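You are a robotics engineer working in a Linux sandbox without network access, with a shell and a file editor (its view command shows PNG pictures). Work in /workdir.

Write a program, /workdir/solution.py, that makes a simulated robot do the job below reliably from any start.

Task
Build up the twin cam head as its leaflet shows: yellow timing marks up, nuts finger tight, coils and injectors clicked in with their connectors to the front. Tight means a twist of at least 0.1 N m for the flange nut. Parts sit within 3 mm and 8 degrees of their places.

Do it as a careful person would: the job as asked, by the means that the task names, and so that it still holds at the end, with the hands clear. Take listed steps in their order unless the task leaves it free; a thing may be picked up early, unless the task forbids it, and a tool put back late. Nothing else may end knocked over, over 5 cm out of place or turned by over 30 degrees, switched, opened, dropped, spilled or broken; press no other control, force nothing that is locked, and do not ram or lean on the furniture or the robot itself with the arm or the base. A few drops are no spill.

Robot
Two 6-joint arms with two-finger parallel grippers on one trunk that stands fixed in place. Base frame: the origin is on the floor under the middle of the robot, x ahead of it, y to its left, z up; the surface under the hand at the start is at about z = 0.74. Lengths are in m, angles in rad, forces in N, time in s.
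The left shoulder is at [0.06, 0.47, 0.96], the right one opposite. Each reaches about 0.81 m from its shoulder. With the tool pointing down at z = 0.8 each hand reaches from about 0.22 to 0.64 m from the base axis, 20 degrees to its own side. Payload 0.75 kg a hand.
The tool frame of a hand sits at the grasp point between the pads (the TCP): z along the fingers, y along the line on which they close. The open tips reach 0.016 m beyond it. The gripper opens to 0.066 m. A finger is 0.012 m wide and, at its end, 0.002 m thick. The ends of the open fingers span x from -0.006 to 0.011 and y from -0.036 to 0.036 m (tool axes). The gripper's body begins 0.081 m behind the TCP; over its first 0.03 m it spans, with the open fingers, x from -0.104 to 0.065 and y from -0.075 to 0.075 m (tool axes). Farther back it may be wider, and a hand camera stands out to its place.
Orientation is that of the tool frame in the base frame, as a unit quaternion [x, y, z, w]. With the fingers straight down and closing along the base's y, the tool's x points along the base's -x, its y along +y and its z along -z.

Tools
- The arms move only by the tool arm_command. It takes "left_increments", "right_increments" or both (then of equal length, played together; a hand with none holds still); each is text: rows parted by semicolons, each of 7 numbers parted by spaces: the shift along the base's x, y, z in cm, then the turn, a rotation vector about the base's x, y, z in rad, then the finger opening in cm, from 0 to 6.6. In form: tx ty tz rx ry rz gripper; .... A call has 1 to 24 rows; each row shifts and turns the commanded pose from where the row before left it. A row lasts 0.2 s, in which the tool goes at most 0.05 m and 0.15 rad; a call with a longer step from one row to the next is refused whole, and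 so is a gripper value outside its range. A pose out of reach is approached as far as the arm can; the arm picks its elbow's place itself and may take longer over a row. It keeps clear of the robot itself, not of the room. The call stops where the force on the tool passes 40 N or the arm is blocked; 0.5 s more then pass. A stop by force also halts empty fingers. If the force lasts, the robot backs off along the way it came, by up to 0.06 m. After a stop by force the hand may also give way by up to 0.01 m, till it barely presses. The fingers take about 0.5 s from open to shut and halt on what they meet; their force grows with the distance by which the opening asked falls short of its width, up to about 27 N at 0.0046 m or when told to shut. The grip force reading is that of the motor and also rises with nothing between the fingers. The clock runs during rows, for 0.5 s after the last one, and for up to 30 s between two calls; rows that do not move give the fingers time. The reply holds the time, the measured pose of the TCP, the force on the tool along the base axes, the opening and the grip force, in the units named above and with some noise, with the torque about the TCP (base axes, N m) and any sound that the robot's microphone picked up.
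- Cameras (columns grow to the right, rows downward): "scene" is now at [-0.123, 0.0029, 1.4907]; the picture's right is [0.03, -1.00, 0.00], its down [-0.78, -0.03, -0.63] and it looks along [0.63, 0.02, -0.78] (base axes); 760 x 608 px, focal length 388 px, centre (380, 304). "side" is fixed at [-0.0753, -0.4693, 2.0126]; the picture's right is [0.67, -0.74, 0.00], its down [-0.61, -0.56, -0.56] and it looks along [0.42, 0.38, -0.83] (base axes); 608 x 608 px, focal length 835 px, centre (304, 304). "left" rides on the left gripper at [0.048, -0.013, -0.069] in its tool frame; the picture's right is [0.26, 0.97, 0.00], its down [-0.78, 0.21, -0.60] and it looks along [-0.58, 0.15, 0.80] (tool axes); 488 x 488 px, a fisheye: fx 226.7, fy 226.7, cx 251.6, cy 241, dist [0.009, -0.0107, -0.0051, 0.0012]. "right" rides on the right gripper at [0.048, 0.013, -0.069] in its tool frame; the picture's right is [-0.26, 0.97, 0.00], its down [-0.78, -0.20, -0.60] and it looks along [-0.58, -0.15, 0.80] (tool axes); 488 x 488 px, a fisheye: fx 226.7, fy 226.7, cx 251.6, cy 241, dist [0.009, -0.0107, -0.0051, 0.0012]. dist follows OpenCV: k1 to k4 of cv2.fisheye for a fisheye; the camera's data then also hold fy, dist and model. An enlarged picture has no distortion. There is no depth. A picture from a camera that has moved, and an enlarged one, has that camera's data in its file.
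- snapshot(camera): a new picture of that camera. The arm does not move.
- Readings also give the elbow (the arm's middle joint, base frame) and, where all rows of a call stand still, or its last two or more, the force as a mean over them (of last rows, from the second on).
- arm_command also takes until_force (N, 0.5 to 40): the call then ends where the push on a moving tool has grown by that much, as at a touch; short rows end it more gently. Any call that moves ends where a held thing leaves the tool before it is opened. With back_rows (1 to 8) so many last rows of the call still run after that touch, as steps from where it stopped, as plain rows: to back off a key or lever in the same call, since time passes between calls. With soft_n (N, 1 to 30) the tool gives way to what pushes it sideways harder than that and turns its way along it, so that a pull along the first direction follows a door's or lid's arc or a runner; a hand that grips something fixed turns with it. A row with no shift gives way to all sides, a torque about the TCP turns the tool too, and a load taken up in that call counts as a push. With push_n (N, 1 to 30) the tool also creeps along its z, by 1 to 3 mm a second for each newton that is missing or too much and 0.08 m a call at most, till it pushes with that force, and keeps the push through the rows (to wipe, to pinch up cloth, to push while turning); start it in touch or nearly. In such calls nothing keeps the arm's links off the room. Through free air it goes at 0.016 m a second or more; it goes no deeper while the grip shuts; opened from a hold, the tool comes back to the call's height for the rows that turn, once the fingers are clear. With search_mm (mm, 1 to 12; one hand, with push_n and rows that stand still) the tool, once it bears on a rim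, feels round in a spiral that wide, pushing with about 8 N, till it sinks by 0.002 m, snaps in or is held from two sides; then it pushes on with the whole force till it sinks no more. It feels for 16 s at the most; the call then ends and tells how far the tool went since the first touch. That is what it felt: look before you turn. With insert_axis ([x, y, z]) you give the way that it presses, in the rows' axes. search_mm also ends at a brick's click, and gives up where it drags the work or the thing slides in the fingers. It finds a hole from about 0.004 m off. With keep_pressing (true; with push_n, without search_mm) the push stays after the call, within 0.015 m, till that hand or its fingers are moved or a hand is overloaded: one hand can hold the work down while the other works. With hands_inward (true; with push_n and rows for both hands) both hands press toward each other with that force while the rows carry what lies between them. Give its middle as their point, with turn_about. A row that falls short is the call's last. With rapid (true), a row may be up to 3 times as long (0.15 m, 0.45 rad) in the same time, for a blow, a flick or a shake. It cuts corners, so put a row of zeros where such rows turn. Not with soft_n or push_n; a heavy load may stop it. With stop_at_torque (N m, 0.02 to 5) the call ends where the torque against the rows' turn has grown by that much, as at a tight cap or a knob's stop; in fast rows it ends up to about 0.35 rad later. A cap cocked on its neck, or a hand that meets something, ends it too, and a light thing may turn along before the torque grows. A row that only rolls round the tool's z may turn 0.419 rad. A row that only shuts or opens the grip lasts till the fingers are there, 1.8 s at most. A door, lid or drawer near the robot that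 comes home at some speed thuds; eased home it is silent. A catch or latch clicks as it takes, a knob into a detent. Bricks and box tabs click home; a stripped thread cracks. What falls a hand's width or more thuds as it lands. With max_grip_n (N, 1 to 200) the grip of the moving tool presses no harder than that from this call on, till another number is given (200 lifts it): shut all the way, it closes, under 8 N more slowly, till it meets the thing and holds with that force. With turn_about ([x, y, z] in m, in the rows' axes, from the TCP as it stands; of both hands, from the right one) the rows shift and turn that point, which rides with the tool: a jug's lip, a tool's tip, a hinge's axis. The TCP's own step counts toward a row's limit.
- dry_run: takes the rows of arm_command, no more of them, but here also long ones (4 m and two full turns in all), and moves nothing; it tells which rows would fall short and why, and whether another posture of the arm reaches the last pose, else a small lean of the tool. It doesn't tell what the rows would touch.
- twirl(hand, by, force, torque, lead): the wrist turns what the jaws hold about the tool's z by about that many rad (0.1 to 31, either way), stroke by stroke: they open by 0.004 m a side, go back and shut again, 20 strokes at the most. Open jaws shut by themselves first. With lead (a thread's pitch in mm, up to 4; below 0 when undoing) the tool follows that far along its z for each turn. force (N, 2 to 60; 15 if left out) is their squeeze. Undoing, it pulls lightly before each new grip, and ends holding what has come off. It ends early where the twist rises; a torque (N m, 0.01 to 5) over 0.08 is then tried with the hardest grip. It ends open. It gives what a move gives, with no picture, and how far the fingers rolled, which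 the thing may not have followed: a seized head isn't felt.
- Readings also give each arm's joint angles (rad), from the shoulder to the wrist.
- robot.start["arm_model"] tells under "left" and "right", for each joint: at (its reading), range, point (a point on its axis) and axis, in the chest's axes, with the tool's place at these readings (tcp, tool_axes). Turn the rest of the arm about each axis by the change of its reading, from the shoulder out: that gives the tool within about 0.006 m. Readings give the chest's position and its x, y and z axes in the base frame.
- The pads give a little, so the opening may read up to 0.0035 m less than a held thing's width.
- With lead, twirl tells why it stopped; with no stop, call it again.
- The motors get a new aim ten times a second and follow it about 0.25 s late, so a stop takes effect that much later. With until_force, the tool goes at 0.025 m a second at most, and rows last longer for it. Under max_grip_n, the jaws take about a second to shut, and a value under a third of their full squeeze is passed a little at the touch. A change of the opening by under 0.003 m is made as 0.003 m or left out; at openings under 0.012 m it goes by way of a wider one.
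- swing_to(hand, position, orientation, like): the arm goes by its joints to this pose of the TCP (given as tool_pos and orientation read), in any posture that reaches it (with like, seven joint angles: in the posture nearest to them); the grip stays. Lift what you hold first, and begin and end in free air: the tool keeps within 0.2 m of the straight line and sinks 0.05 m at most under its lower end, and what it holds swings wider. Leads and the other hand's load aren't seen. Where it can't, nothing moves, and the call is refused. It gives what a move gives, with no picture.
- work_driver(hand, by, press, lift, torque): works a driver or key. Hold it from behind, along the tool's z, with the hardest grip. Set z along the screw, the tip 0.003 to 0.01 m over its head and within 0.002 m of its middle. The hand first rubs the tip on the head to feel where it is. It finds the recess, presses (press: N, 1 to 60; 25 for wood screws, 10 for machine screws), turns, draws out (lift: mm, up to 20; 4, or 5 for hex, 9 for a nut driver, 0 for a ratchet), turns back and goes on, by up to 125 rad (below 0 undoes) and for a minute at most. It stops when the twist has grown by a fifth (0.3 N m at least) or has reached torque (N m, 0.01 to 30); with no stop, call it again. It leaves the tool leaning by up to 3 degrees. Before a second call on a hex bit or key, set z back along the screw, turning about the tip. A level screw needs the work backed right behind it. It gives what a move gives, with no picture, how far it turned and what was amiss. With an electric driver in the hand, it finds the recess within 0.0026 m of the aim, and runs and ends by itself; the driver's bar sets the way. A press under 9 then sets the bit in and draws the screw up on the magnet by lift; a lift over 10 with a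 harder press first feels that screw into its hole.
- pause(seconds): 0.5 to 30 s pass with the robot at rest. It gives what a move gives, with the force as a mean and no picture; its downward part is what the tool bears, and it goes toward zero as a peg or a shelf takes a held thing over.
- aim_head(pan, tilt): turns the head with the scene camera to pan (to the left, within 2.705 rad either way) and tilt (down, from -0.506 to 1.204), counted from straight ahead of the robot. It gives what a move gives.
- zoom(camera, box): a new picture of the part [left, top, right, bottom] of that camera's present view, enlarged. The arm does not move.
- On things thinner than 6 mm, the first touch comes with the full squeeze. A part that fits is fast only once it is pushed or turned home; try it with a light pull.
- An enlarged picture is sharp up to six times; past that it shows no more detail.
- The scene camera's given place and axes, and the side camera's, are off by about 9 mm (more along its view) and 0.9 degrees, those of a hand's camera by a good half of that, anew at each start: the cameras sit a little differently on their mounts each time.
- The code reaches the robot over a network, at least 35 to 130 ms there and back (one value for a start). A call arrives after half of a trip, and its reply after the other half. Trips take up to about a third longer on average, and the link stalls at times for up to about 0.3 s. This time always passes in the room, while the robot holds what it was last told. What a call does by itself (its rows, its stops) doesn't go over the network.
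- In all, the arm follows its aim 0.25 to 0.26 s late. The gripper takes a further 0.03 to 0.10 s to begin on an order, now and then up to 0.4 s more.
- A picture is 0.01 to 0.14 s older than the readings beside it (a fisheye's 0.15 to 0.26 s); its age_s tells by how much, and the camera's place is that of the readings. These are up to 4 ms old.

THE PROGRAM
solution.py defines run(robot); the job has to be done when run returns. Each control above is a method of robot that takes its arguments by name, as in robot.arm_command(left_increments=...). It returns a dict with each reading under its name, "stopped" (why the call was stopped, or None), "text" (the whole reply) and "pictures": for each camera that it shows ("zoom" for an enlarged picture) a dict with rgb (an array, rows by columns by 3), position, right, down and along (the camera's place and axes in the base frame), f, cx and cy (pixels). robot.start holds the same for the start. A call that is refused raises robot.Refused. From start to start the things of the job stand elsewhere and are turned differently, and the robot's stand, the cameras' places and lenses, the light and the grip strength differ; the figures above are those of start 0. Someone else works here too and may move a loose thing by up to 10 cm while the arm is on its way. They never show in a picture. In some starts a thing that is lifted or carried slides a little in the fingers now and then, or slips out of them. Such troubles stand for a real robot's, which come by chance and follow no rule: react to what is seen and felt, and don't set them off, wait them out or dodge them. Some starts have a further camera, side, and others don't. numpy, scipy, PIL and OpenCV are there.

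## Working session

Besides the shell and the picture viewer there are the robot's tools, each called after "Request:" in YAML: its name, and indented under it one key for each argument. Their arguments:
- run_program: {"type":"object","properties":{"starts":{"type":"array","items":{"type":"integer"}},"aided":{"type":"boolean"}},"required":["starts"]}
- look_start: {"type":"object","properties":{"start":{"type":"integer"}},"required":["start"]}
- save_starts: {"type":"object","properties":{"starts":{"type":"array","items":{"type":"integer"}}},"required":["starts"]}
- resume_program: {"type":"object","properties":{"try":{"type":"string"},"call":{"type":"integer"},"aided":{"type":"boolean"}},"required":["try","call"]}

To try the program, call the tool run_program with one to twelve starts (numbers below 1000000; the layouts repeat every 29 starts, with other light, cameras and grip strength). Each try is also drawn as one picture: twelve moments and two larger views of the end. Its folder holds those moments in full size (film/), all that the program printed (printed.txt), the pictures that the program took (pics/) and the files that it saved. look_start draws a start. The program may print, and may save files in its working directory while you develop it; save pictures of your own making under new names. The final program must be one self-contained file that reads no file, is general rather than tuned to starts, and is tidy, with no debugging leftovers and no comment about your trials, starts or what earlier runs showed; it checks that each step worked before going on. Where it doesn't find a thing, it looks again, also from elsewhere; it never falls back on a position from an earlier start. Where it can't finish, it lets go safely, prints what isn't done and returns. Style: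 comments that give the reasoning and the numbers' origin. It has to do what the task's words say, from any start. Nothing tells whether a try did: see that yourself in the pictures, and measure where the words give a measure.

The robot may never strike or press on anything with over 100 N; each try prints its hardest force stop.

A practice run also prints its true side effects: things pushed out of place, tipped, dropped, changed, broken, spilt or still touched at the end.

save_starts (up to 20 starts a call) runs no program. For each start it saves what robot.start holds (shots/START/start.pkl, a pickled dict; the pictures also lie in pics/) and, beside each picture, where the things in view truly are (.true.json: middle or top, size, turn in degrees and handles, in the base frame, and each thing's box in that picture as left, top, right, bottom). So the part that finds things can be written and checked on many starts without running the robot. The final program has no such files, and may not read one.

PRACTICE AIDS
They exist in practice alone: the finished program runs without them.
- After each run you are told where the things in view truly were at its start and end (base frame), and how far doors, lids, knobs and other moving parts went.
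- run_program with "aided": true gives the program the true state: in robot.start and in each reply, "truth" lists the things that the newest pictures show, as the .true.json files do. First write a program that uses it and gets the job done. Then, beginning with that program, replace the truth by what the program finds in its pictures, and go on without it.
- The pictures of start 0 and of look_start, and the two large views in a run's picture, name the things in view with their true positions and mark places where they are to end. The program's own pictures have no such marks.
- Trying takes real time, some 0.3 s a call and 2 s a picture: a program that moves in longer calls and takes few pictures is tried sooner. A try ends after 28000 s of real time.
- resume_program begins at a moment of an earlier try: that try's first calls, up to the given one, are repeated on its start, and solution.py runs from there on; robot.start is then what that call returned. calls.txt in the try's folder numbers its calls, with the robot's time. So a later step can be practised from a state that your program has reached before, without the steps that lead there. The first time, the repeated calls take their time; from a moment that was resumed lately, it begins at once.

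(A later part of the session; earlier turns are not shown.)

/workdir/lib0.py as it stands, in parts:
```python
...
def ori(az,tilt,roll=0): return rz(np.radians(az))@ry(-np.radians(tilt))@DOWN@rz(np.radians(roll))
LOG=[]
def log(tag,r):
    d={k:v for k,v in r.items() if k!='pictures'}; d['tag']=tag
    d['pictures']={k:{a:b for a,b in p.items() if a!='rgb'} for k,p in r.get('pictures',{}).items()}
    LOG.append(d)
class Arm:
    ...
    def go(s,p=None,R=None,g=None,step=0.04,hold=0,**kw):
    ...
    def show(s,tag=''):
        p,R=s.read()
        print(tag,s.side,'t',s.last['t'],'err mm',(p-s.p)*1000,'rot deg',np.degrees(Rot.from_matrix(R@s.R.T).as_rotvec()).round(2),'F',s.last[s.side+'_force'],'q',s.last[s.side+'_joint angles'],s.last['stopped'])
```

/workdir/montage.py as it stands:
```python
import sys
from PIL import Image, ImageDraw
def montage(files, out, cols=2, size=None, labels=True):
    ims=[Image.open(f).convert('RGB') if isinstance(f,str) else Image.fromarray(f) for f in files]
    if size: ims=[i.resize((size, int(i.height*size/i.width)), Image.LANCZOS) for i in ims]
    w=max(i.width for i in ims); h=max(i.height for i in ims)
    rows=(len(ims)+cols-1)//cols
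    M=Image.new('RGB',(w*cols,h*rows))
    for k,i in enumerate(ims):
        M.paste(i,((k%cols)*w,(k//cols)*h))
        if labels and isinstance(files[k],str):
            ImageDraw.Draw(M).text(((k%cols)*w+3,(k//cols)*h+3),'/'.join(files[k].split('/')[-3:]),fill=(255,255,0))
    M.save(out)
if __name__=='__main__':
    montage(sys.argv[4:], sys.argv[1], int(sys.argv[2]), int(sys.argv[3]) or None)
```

```bash
cd /workdir; grep -v -E '^(right_|chest|head pan|left_(elbow|grip|ft|joint|force|orient))' runs/003_start0/printed.txt | cut -c1-400 | head -40; ls runs/003_start0/pics; cat runs/003_start0/calls.txt | cut -c1-150; cd runs/003_start0/pics; python3 ../../../montage.py /workdir/tmp/a.png 2 0 $(ls *.png | tail -4)
```

```text
/workdir/runs/003_start0 ['.link', 'solution.py', 'printed.txt', 'pics'] True
real 1.6994366645812988 [] t: 3.2
left_tool_pos: [0.4144, 0.3038, 0.9998]
left joints allow a turn about the tool's z of: [3.142, -2.793]
 left t 3.2 err mm [-5.6  3.8 -0.2] rot deg [ 1.4   0.43 -0.24] F [-6.1, 3.9, -2.8] q [0.457, 0.024, 0.0, 1.752, -0.04, 1.21, 0.115] None
still left t 4.0 err mm [-4.2  3.4  0.1] rot deg [ 1.48  0.3  -0.12] F [-6.0, 4.0, -2.2] q [0.457, 0.028, 0.0, 1.749, -0.042, 1.21, 0.115] None
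real 0.39896154403686523 []
still left t 4.8 err mm [-4.2  3.4  0.1] rot deg [ 1.48  0.3  -0.12] F [-5.4, 3.4, -2.5] q [0.457, 0.028, 0.0, 1.749, -0.042, 1.21, 0.115] None
real 0.4153761863708496 []
still left t 5.7 err mm [-4.2  3.4  0.1] rot deg [ 1.48  0.3  -0.12] F [-5.9, 3.5, -2.2] q [0.457, 0.028, 0.0, 1.749, -0.042, 1.21, 0.115] None
real 0.39336609840393066 []
x+1 left t 6.5 err mm [-4.6  2.9 -0.4] rot deg [ 1.48  0.3  -0.12] F [-7.2, 3.4, -2.9] q [0.457, 0.031, 0.0, 1.745, -0.042, 1.21, 0.115] None
real 0.5672273635864258 []
x+1 left t 7.3 err mm [-3.9  2.1 -0.8] rot deg [ 1.49  0.3  -0.23] F [-6.0, 3.0, -2.3] q [0.457, 0.037, 0.0, 1.74, -0.042, 1.21, 0.115] None
real 0.3879389762878418 []
x+1 left t 8.1 err mm [-4.6  1.9 -0.4] rot deg [ 1.48  0.3  -0.12] F [-7.5, 3.4, -1.8] q [0.457, 0.037, 0.0, 1.738, -0.042, 1.21, 0.115] None
real 0.3914487361907959 []
x+1 left t 8.9 err mm [-4.   1.4 -1.4] rot deg [ 1.49  0.3  -0.23] F [-6.5, 1.4, -3.0] q [0.457, 0.044, 0.0, 1.733, -0.042, 1.21, 0.115] None
real 0.39528512954711914 []
pause real 0.7364258766174316 [] t: 10.6
left_tool_pos: [0.42, 0.3014, 0.9986]
left_mean force: [-6.84, 2.92, -1.95]
snap real 0.6426494121551514 ['left'] taken
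zoom real 0.47824692726135254 ['zoom'] 2.04 times; it has an f, cx and cy of its own {'position': array([0.3608, 0.3076, 1.06  ]), 'right': array([ 0.0955,  0.9952, -0.0194]), 'down': array([ 0.6941, -0.0526,  0.718 ]), 'along': array([ 0.7135, -0.0821, -0.6959]), 'f': 462.6, 'cx': 248.4, 'cy': 301.4, 'age_s': 0.205}
dry real 0.13239359855651855 {'stopped': None, 'text': 'left hand would fall short: row 2 (row 2: the arm is stretched; short by 0.083 m and 0.0 rad; no clear posture reaches the last pose from here; it does with the tool turned by [-0.175, -0.489, -0.017] rad about the base axes)', 'left hand would fall short': 'row 2 (row 2: the arm is stretched; short by 0.083 m and 0.0 rad; no clear posture re
aim real 0.5433404445648193 [] t: 12.2
left_tool_pos: [0.42, 0.3014, 0.9986]
swing real 1.5589783191680908 [] t: 15.4
left_tool_pos: [0.4201, 0.3014, 0.9986]
000_left.json
000_left.png
000_right.json
000_right.png
000_scene.json
000_scene.png
000_side.json
000_side.png
011_left.json
011_left.png
013_zoom.json
013_zoom.png
017_scene.json
017_scene.png
018_left.json
018_left.png
019_right.json
019_right.png
020_side.json
020_side.png
1 3.2 s arm_command
2 4.0 s arm_command
3 4.8 s arm_command
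4 5.7 s arm_command
5 6.5 s arm_command
6 7.3 s arm_command
7 8.1 s arm_command
8 8.9 s arm_command
9 10.6 s pause
10 10.7 s snapshot
11 10.8 s zoom
12 11.0 s dry_run
13 12.2 s aim_head
14 15.4 s swing_to
15 15.7 s snapshot
16 15.8 s snapshot
17 15.9 s snapshot
18 16.1 s snapshot
```

View /workdir/tmp/a.png

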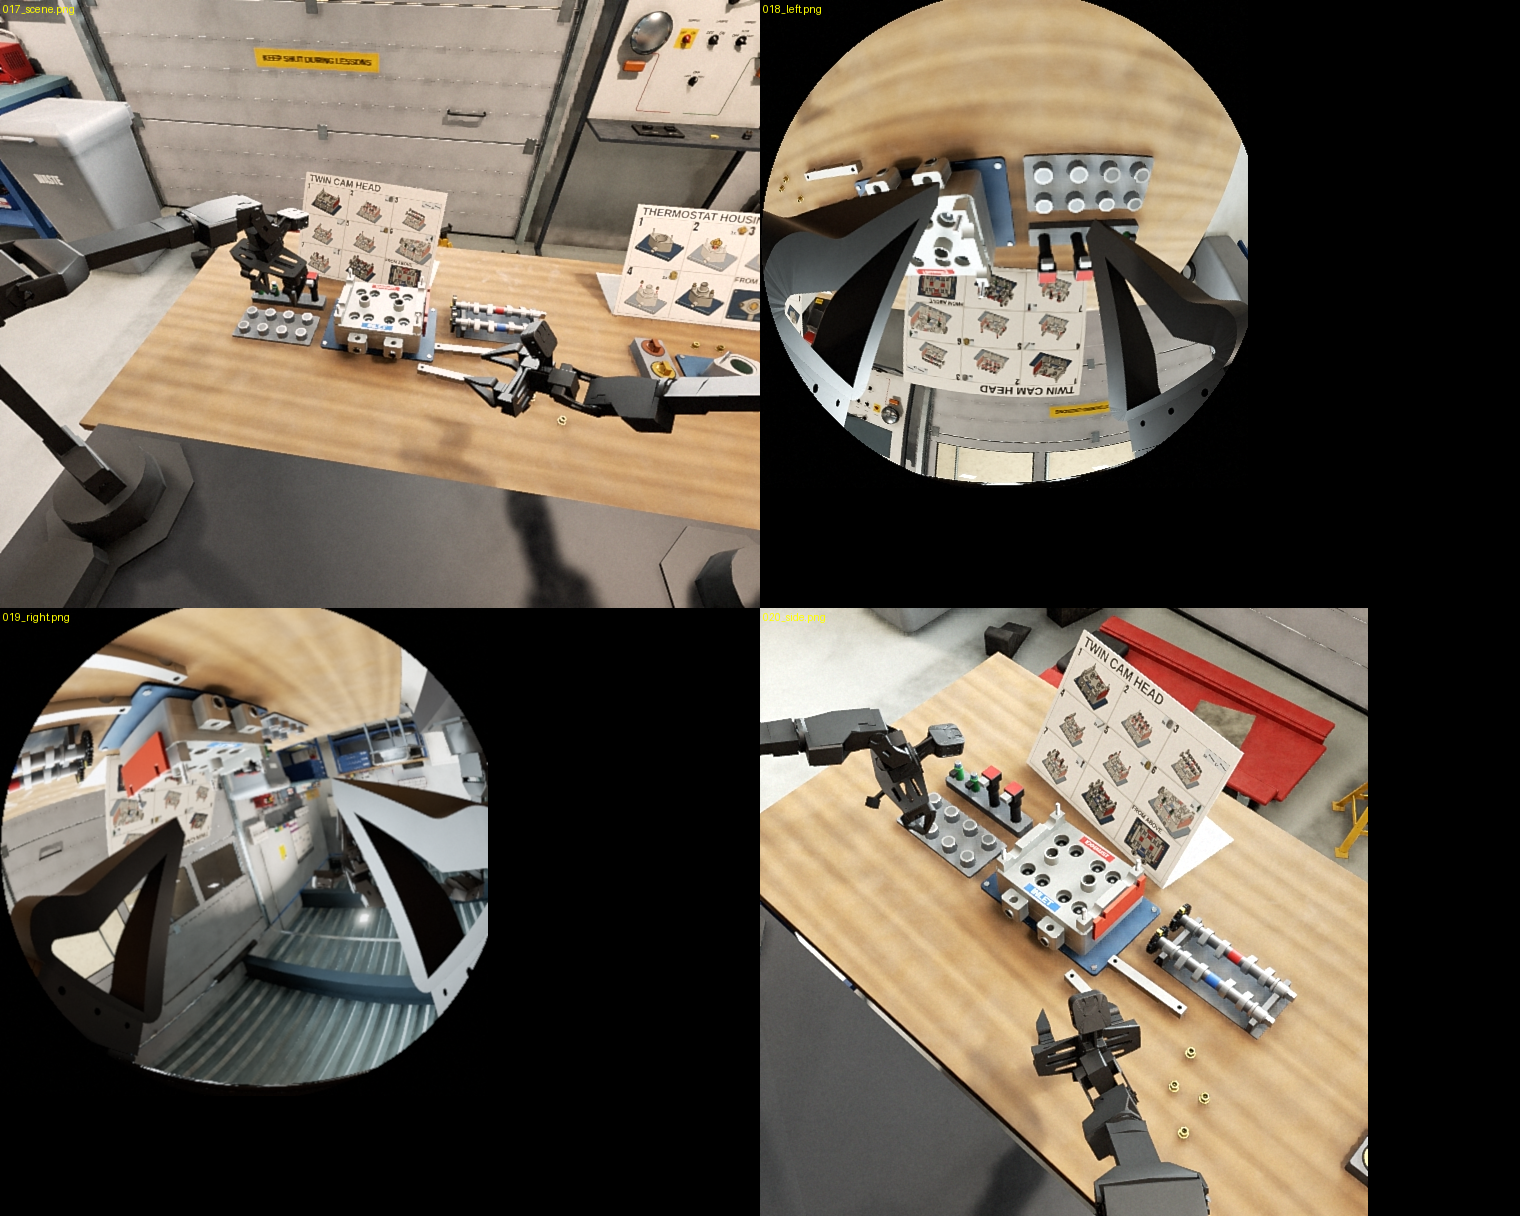

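```bash
cd /workdir; cat >> lib0.py <<'EOF'
def proj(c,P):
    d=np.array(P)-c['position']; z=d@c['along']; x=d@c['right']; y=d@c['down']
    if c.get('model')=='fisheye':
        r=np.hypot(x,y); th=np.arctan2(r,z); k=c['dist']; td=th*(1+k[0]*th**2+k[1]*th**4+k[2]*th**6+k[3]*th**8)
        return np.array([c['cx']+c['f']*td*x/r,c['cy']+c['f']*td*y/r])
    return np.array([c['cx']+c['f']*x/z,c['cy']+c['f']*y/z])
def zoomat(robot,cam,c,P,k=6,tag=''):
    h,w=c['rgb'].shape[:2]; u,v=proj(c,P); a,b=w/k/2,h/k/2
    u=min(max(u,a),w-a); v=min(max(v,b),h-b)
    r=robot.zoom(camera=cam,box=[u-a,v-b,u+a,v+b]); log('zoom '+cam+' '+tag,r); return r
def snap(robot,cam):
    r=robot.snapshot(camera=cam); log('snap '+cam,r); return r['pictures'][cam]
EOF
cat lib0.py - > solution.py <<'EOF'
def run(robot):
    L=Arm(robot,'left'); Rr=Arm(robot,'right')
    Rr.go([0.25,-0.6,1.05])
    robot.aim_head(pan=0.12,tilt=0.75)
    for cam in ['scene','side']:
        c=snap(robot,cam)
        for P in [(0.56,0.40,0.76),(0.66,0.40,0.79),(0.58,0.18,0.82),(0.58,0.06,0.82),(0.52,0.12,0.78),(0.65,-0.12,0.77),(0.65,-0.25,0.77),(0.5,-0.08,0.75),(0.44,-0.27,0.75)]:
            zoomat(robot,cam,c,P)
    # gripper shape
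    for g,R,P in [(6.6,ori(-90,50),[0.35,0.2,0.95]),(0,ori(-90,50),[0.35,0.2,0.95]),(1.3,ori(-90,50,90),[0.35,0.2,0.95]),(1.3,ori(-90,50,40),[0.35,0.2,0.95])]:
        L.go(P,R,g,hold=4)
        for cam in ['scene','side']:
            c=snap(robot,cam); zoomat(robot,cam,c,np.array(P)-R[:,2]*0.05,k=3.5 if cam=='scene' else 3)
        snap(robot,'left')
    for P,R in [([0.55,0.17,0.92],ori(-30,25)),([0.60,0.10,0.92],ori(-35,40)),([0.50,0.12,0.90],ori(-20,20))]:
        L.go(P,R,6.6,hold=2); L.show()
        c=snap(robot,'left'); zoomat(robot,'left',c,[0.59,0.12,0.826],k=1.8)
    L.go([0.3,0.5,1.05],ori(0,0))
    for P,R in [([0.55,-0.15,0.86],ori(20,20)),([0.60,-0.25,0.86],ori(20,25)),([0.48,-0.10,0.82],ori(20,10)),([0.43,-0.27,0.80],ori(20,10)),([0.52,-0.09,0.9],ori(60,45))]:
        Rr.go(P,R,6.6,hold=2); Rr.show()
        c=snap(robot,'right'); r=robot.zoom(camera='right',box=[120,90,380,350]); log('zoom right',r)
    pickle.dump(LOG,open('log.pkl','wb'))
EOF
```

```text
(no output)
```

Request:
run_program:
  starts: [0]

```text
start 0: the program ran to its end; ended at 46 s after 71 calls; force stops 0; side effects: none; picture: runs/004_start0/film.png
truly, at the start (base frame, m): bucket tappet middle [0.525, 0.325, 0.755], turned -90.0 degrees; bucket tappet middle [0.525, 0.377, 0.755], turned -90.0 degrees; bucket tappet middle [0.525, 0.429, 0.755], turned -90.0 degrees; bucket tappet middle [0.525, 0.481, 0.755], turned -90.0 degrees; bucket tappet middle [0.581, 0.325, 0.755], turned -90.0 degrees; bucket tappet middle [0.581, 0.377, 0.755], turned -90.0 degrees; bucket tappet middle [0.581, 0.429, 0.755], turned -90.0 degrees; bucket tappet middle [0.581, 0.481, 0.755], turned -90.0 degrees; blue banded camshaft middle [0.619, -0.18, 0.773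], turned -90.0 degrees; red banded camshaft middle [0.683, -0.18, 0.773], turned -90.0 degrees; bearing bridge middle [0.46, -0.064, 0.749], turned -8.0 degrees; bearing bridge middle [0.545, -0.1, 0.749], turned 2.0 degrees; flange nut middle [0.435, -0.249, 0.746], turned -79.0 degrees; flange nut middle [0.452, -0.297, 0.746], turned -50.0 degrees; flange nut middle [0.5, -0.233, 0.746], turned -56.0 degrees; flange nut middle [0.385, -0.308, 0.746], turned -127.0 degrees
truly, at the end (base frame, m): bucket tappet middle [0.525, 0.325, 0.755], turned -90.0 degrees; bucket tappet middle [0.525, 0.377, 0.755], turned -90.0 degrees; bucket tappet middle [0.525, 0.429, 0.755], turned -90.0 degrees; bucket tappet middle [0.525, 0.481, 0.755], turned -90.0 degrees; bucket tappet middle [0.581, 0.325, 0.755], turned -90.0 degrees; bucket tappet middle [0.581, 0.377, 0.755], turned -90.0 degrees; bucket tappet middle [0.581, 0.429, 0.755], turned -90.0 degrees; bucket tappet middle [0.581, 0.481, 0.755], turned -90.0 degrees; blue banded camshaft middle [0.619, -0.18, 0.773], turned -90.0 degrees; red banded camshaft middle [0.683, -0.18, 0.773], turned -90.0 degrees; bearing bridge middle [0.46, -0.064, 0.749], turned -8.0 degrees; bearing bridge middle [0.545, -0.1, 0.749], turned 2.0 degrees; flange nut middle [0.435, -0.249, 0.746], turned -79.0 degrees; flange nut middle [0.452, -0.297, 0.746], turned -50.0 degrees; flange nut middle [0.5, -0.233, 0.746], turned -56.0 degrees; flange nut middle [0.385, -0.308, 0.746], turned -127.0 degrees
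 left t 25.6 err mm [-1.5  3.7 -2.3] rot deg [-6.97  5.32 20.75] F [-8.9, 5.7, -0.8] q [0.553, 0.534, 0.0, 1.332, -0.028, 0.862, 0.436] None
 left t 27.5 err mm [-2.3  4.4 -5.9] rot deg [-10.52   9.36  18.5 ] F [-9.2, 5.9, 0.8] q [0.599, 0.696, 0.0, 1.147, -0.01, 0.635, 0.403] None
 left t 29.6 err mm [  1.6   0.5 -11.3] rot deg [-5.16  3.45 21.66] F [9.6, -7.6, -1.8] q [0.717, 0.611, 0.0, 1.276, -0.166, 0.972, 0.836] None
 right t 36.9 err mm [-6.7 -4.8 -3.3] rot deg [0.42 0.65 0.22] F [-8.6, -5.7, 0.8] q [0.604, 0.674, 0.0, 1.281, -0.096, 0.857, 0.302] None
 right t 38.8 err mm [ -3.6  -1.9 -12. ] rot deg [ 0.34  1.76 -0.04] F [11.2, 5.3, -2.4] q [0.387, 0.653, 0.0, 1.368, -0.002, 0.71, 0.044] None
 right t 41.1 err mm [-5.6 -4.  -0.9] rot deg [0.2  0.47 0.62] F [-7.8, -6.7, 1.5] q [0.744, 0.749, 0.0, 1.246, -0.066, 0.991, 0.414] None
 right t 43.3 err mm [-3.2 -1.1 -4. ] rot deg [0.52 0.77 0.3 ] F [6.6, 3.9, -4.3] q [0.501, 0.421, 0.0, 1.957, -0.019, 0.602, 0.162] None
 right t 46.0 err mm [-4.2 -5.3 -5.1] rot deg [0.29 1.54 0.5 ] F [-6.7, -4.9, 1.6] q [0.572, 0.534, 0.0, 1.562, 0.834, 0.478, -1.119] None
```

```bash
cd /workdir; d=$(ls -d runs/* | tail -1); echo $d; ls $d/pics/*.png | xargs -n1 basename | tr '\n' ' '
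```

```text
runs/004_start0
000_left.png 000_right.png 000_scene.png 000_side.png 003_scene.png 004_zoom.png 005_zoom.png 006_zoom.png 007_zoom.png 008_zoom.png 009_zoom.png 010_zoom.png 011_zoom.png 012_zoom.png 013_side.png 014_zoom.png 015_zoom.png 016_zoom.png 017_zoom.png 018_zoom.png 019_zoom.png 020_zoom.png 021_zoom.png 022_zoom.png 025_scene.png 026_zoom.png 027_side.png 028_zoom.png 029_left.png 031_scene.png 032_zoom.png 033_side.png 034_zoom.png 035_left.png 037_scene.png 038_zoom.png 039_side.png 040_zoom.png 041_left.png 043_scene.png 044_zoom.png 045_side.png 046_zoom.png 047_left.png 049_left.png 050_zoom.png 053_left.png 054_zoom.png 056_left.png 057_zoom.png 061_right.png 062_zoom.png 065_right.png 066_zoom.png 068_right.png 069_zoom.png 071_right.png 072_zoom.png 075_right.png 076_zoom.png 
```

```bash
cd /workdir/runs/004_start0/pics; python3 /workdir/montage.py /workdir/tmp/a.png 3 0 026_zoom.png 032_zoom.png 038_zoom.png 028_zoom.png 034_zoom.png 040_zoom.png;  python3 /workdir/montage.py /workdir/tmp/b.png 4 0 029_left.png 035_left.png 041_left.png 049_left.png 050_zoom.png 054_zoom.png 057_zoom.png 062_zoom.png 066_zoom.png 069_zoom.png 072_zoom.png 076_zoom.png
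```

```text
(no output)
```

View /workdir/tmp/a.png

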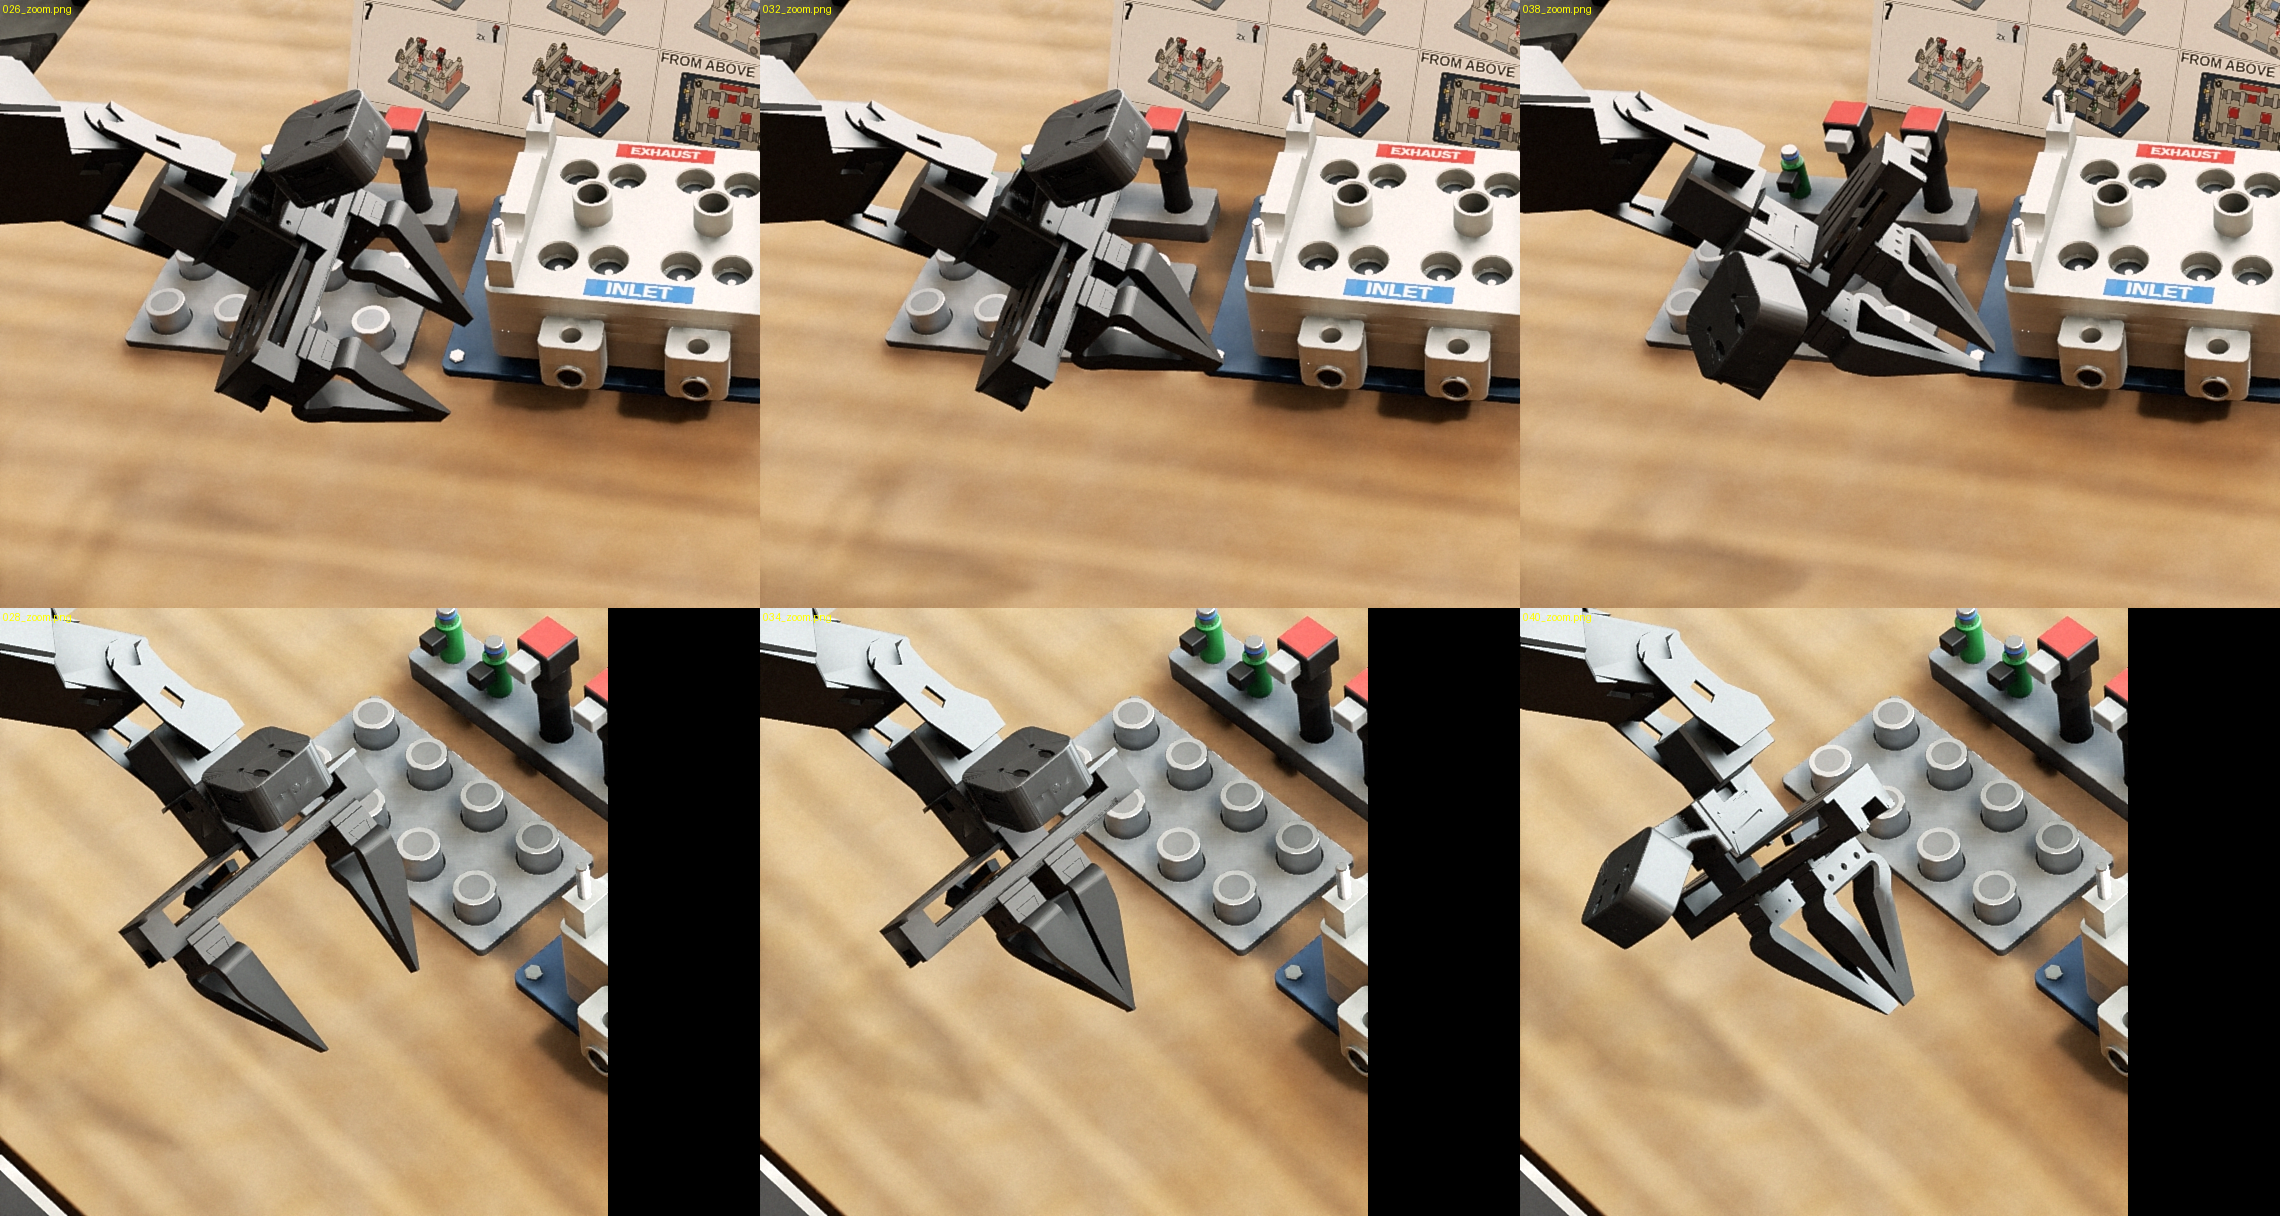

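View /workdir/tmp/b.png

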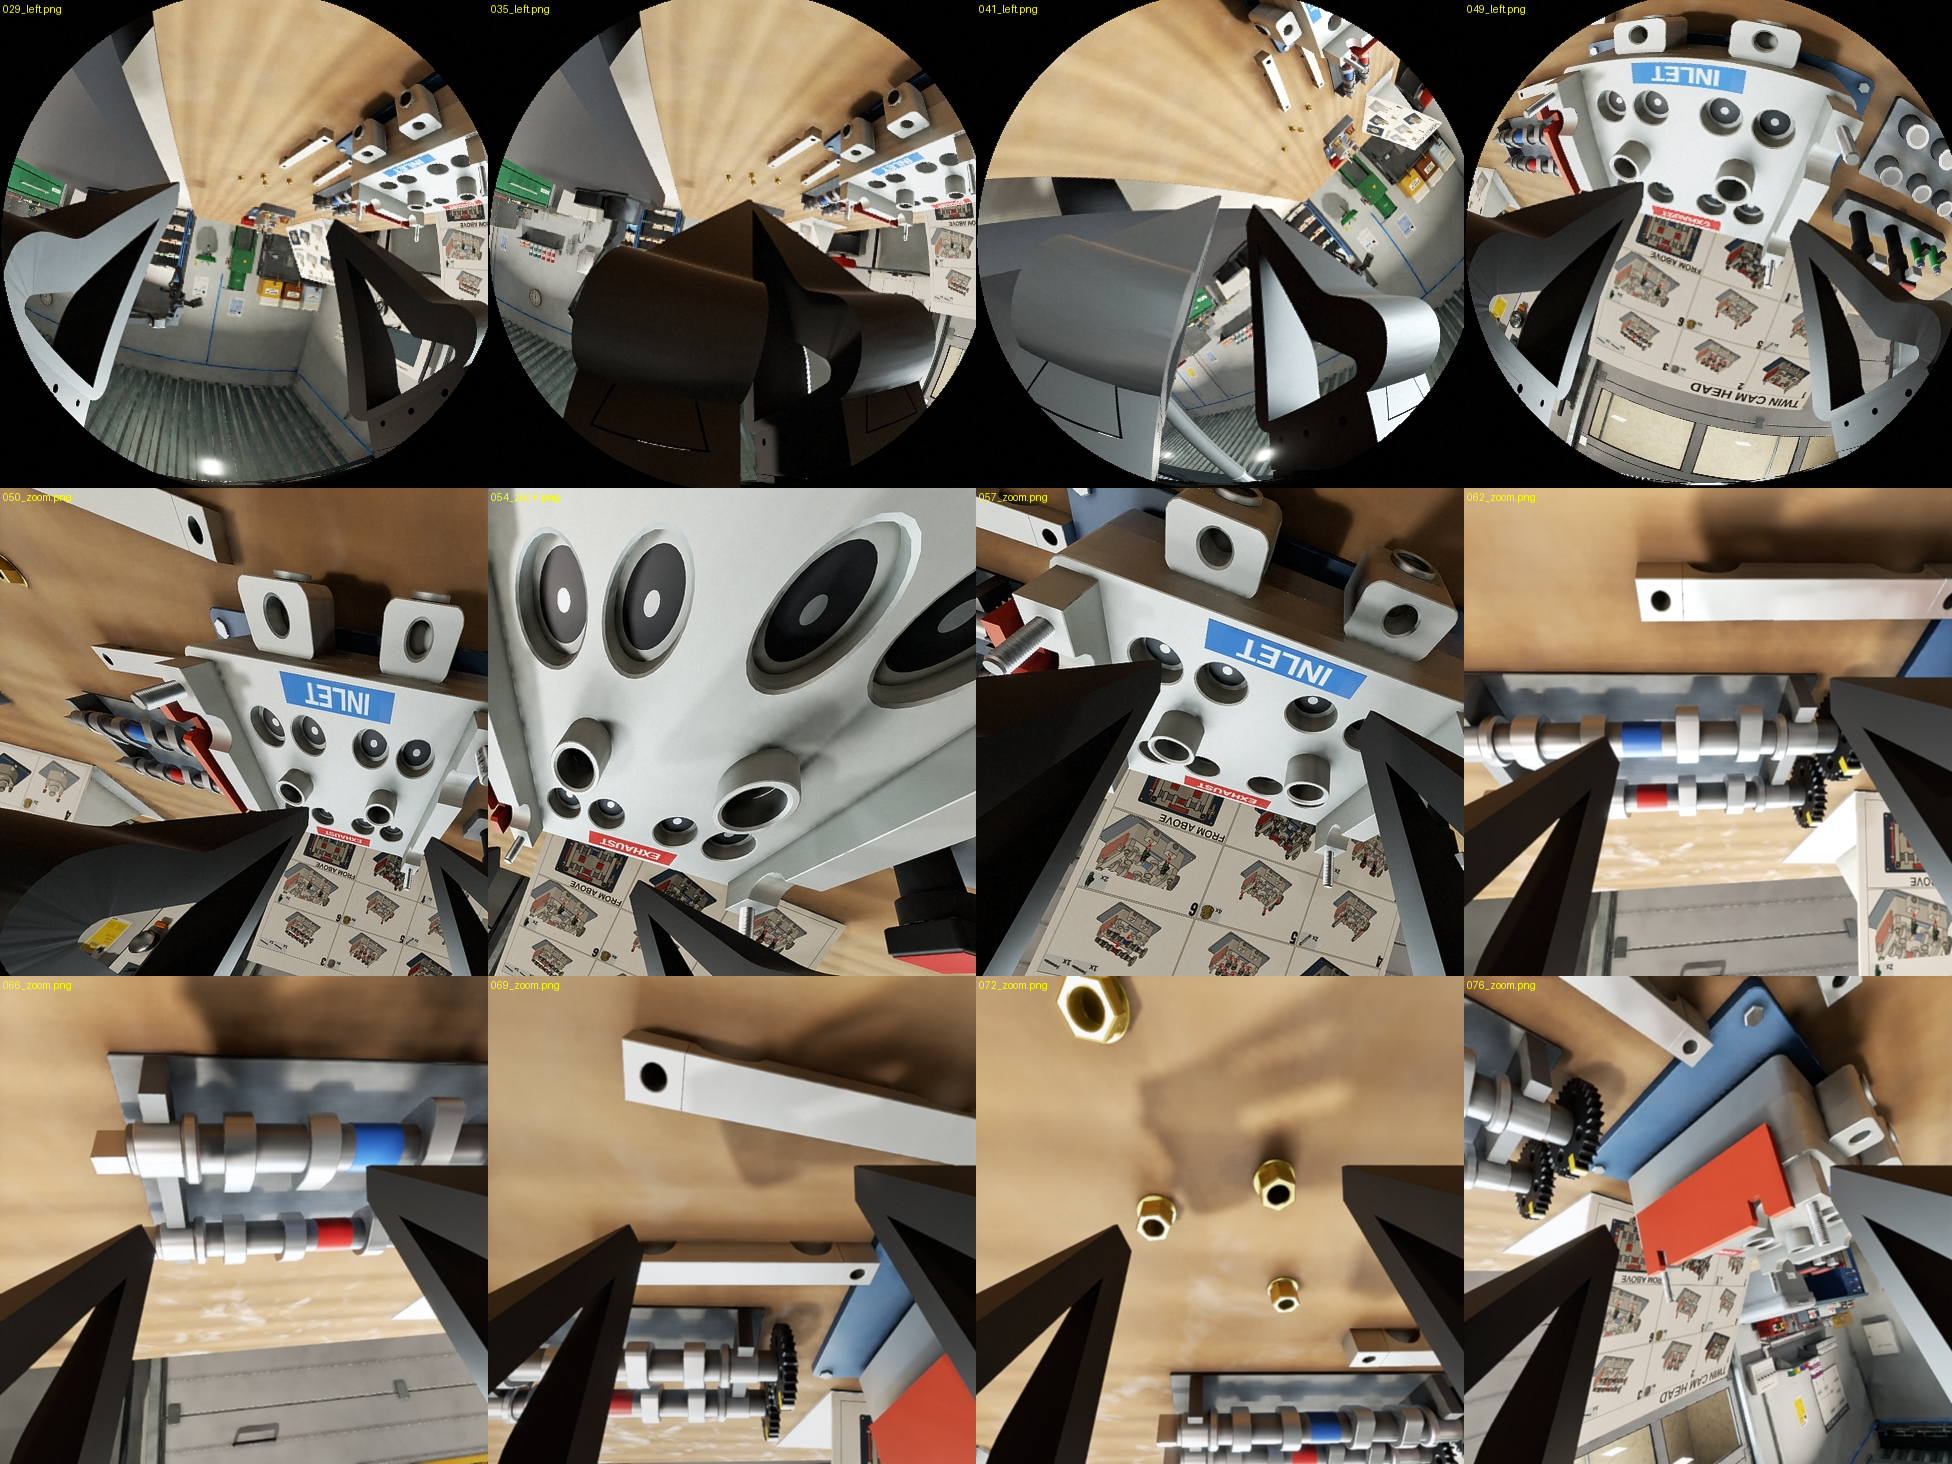

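```bash
cd /workdir/runs/004_start0/pics; python3 /workdir/montage.py /workdir/tmp/a.png 2 0 006_zoom.png 009_zoom.png 017_zoom.png 020_zoom.png
```

```text
(no output)
```

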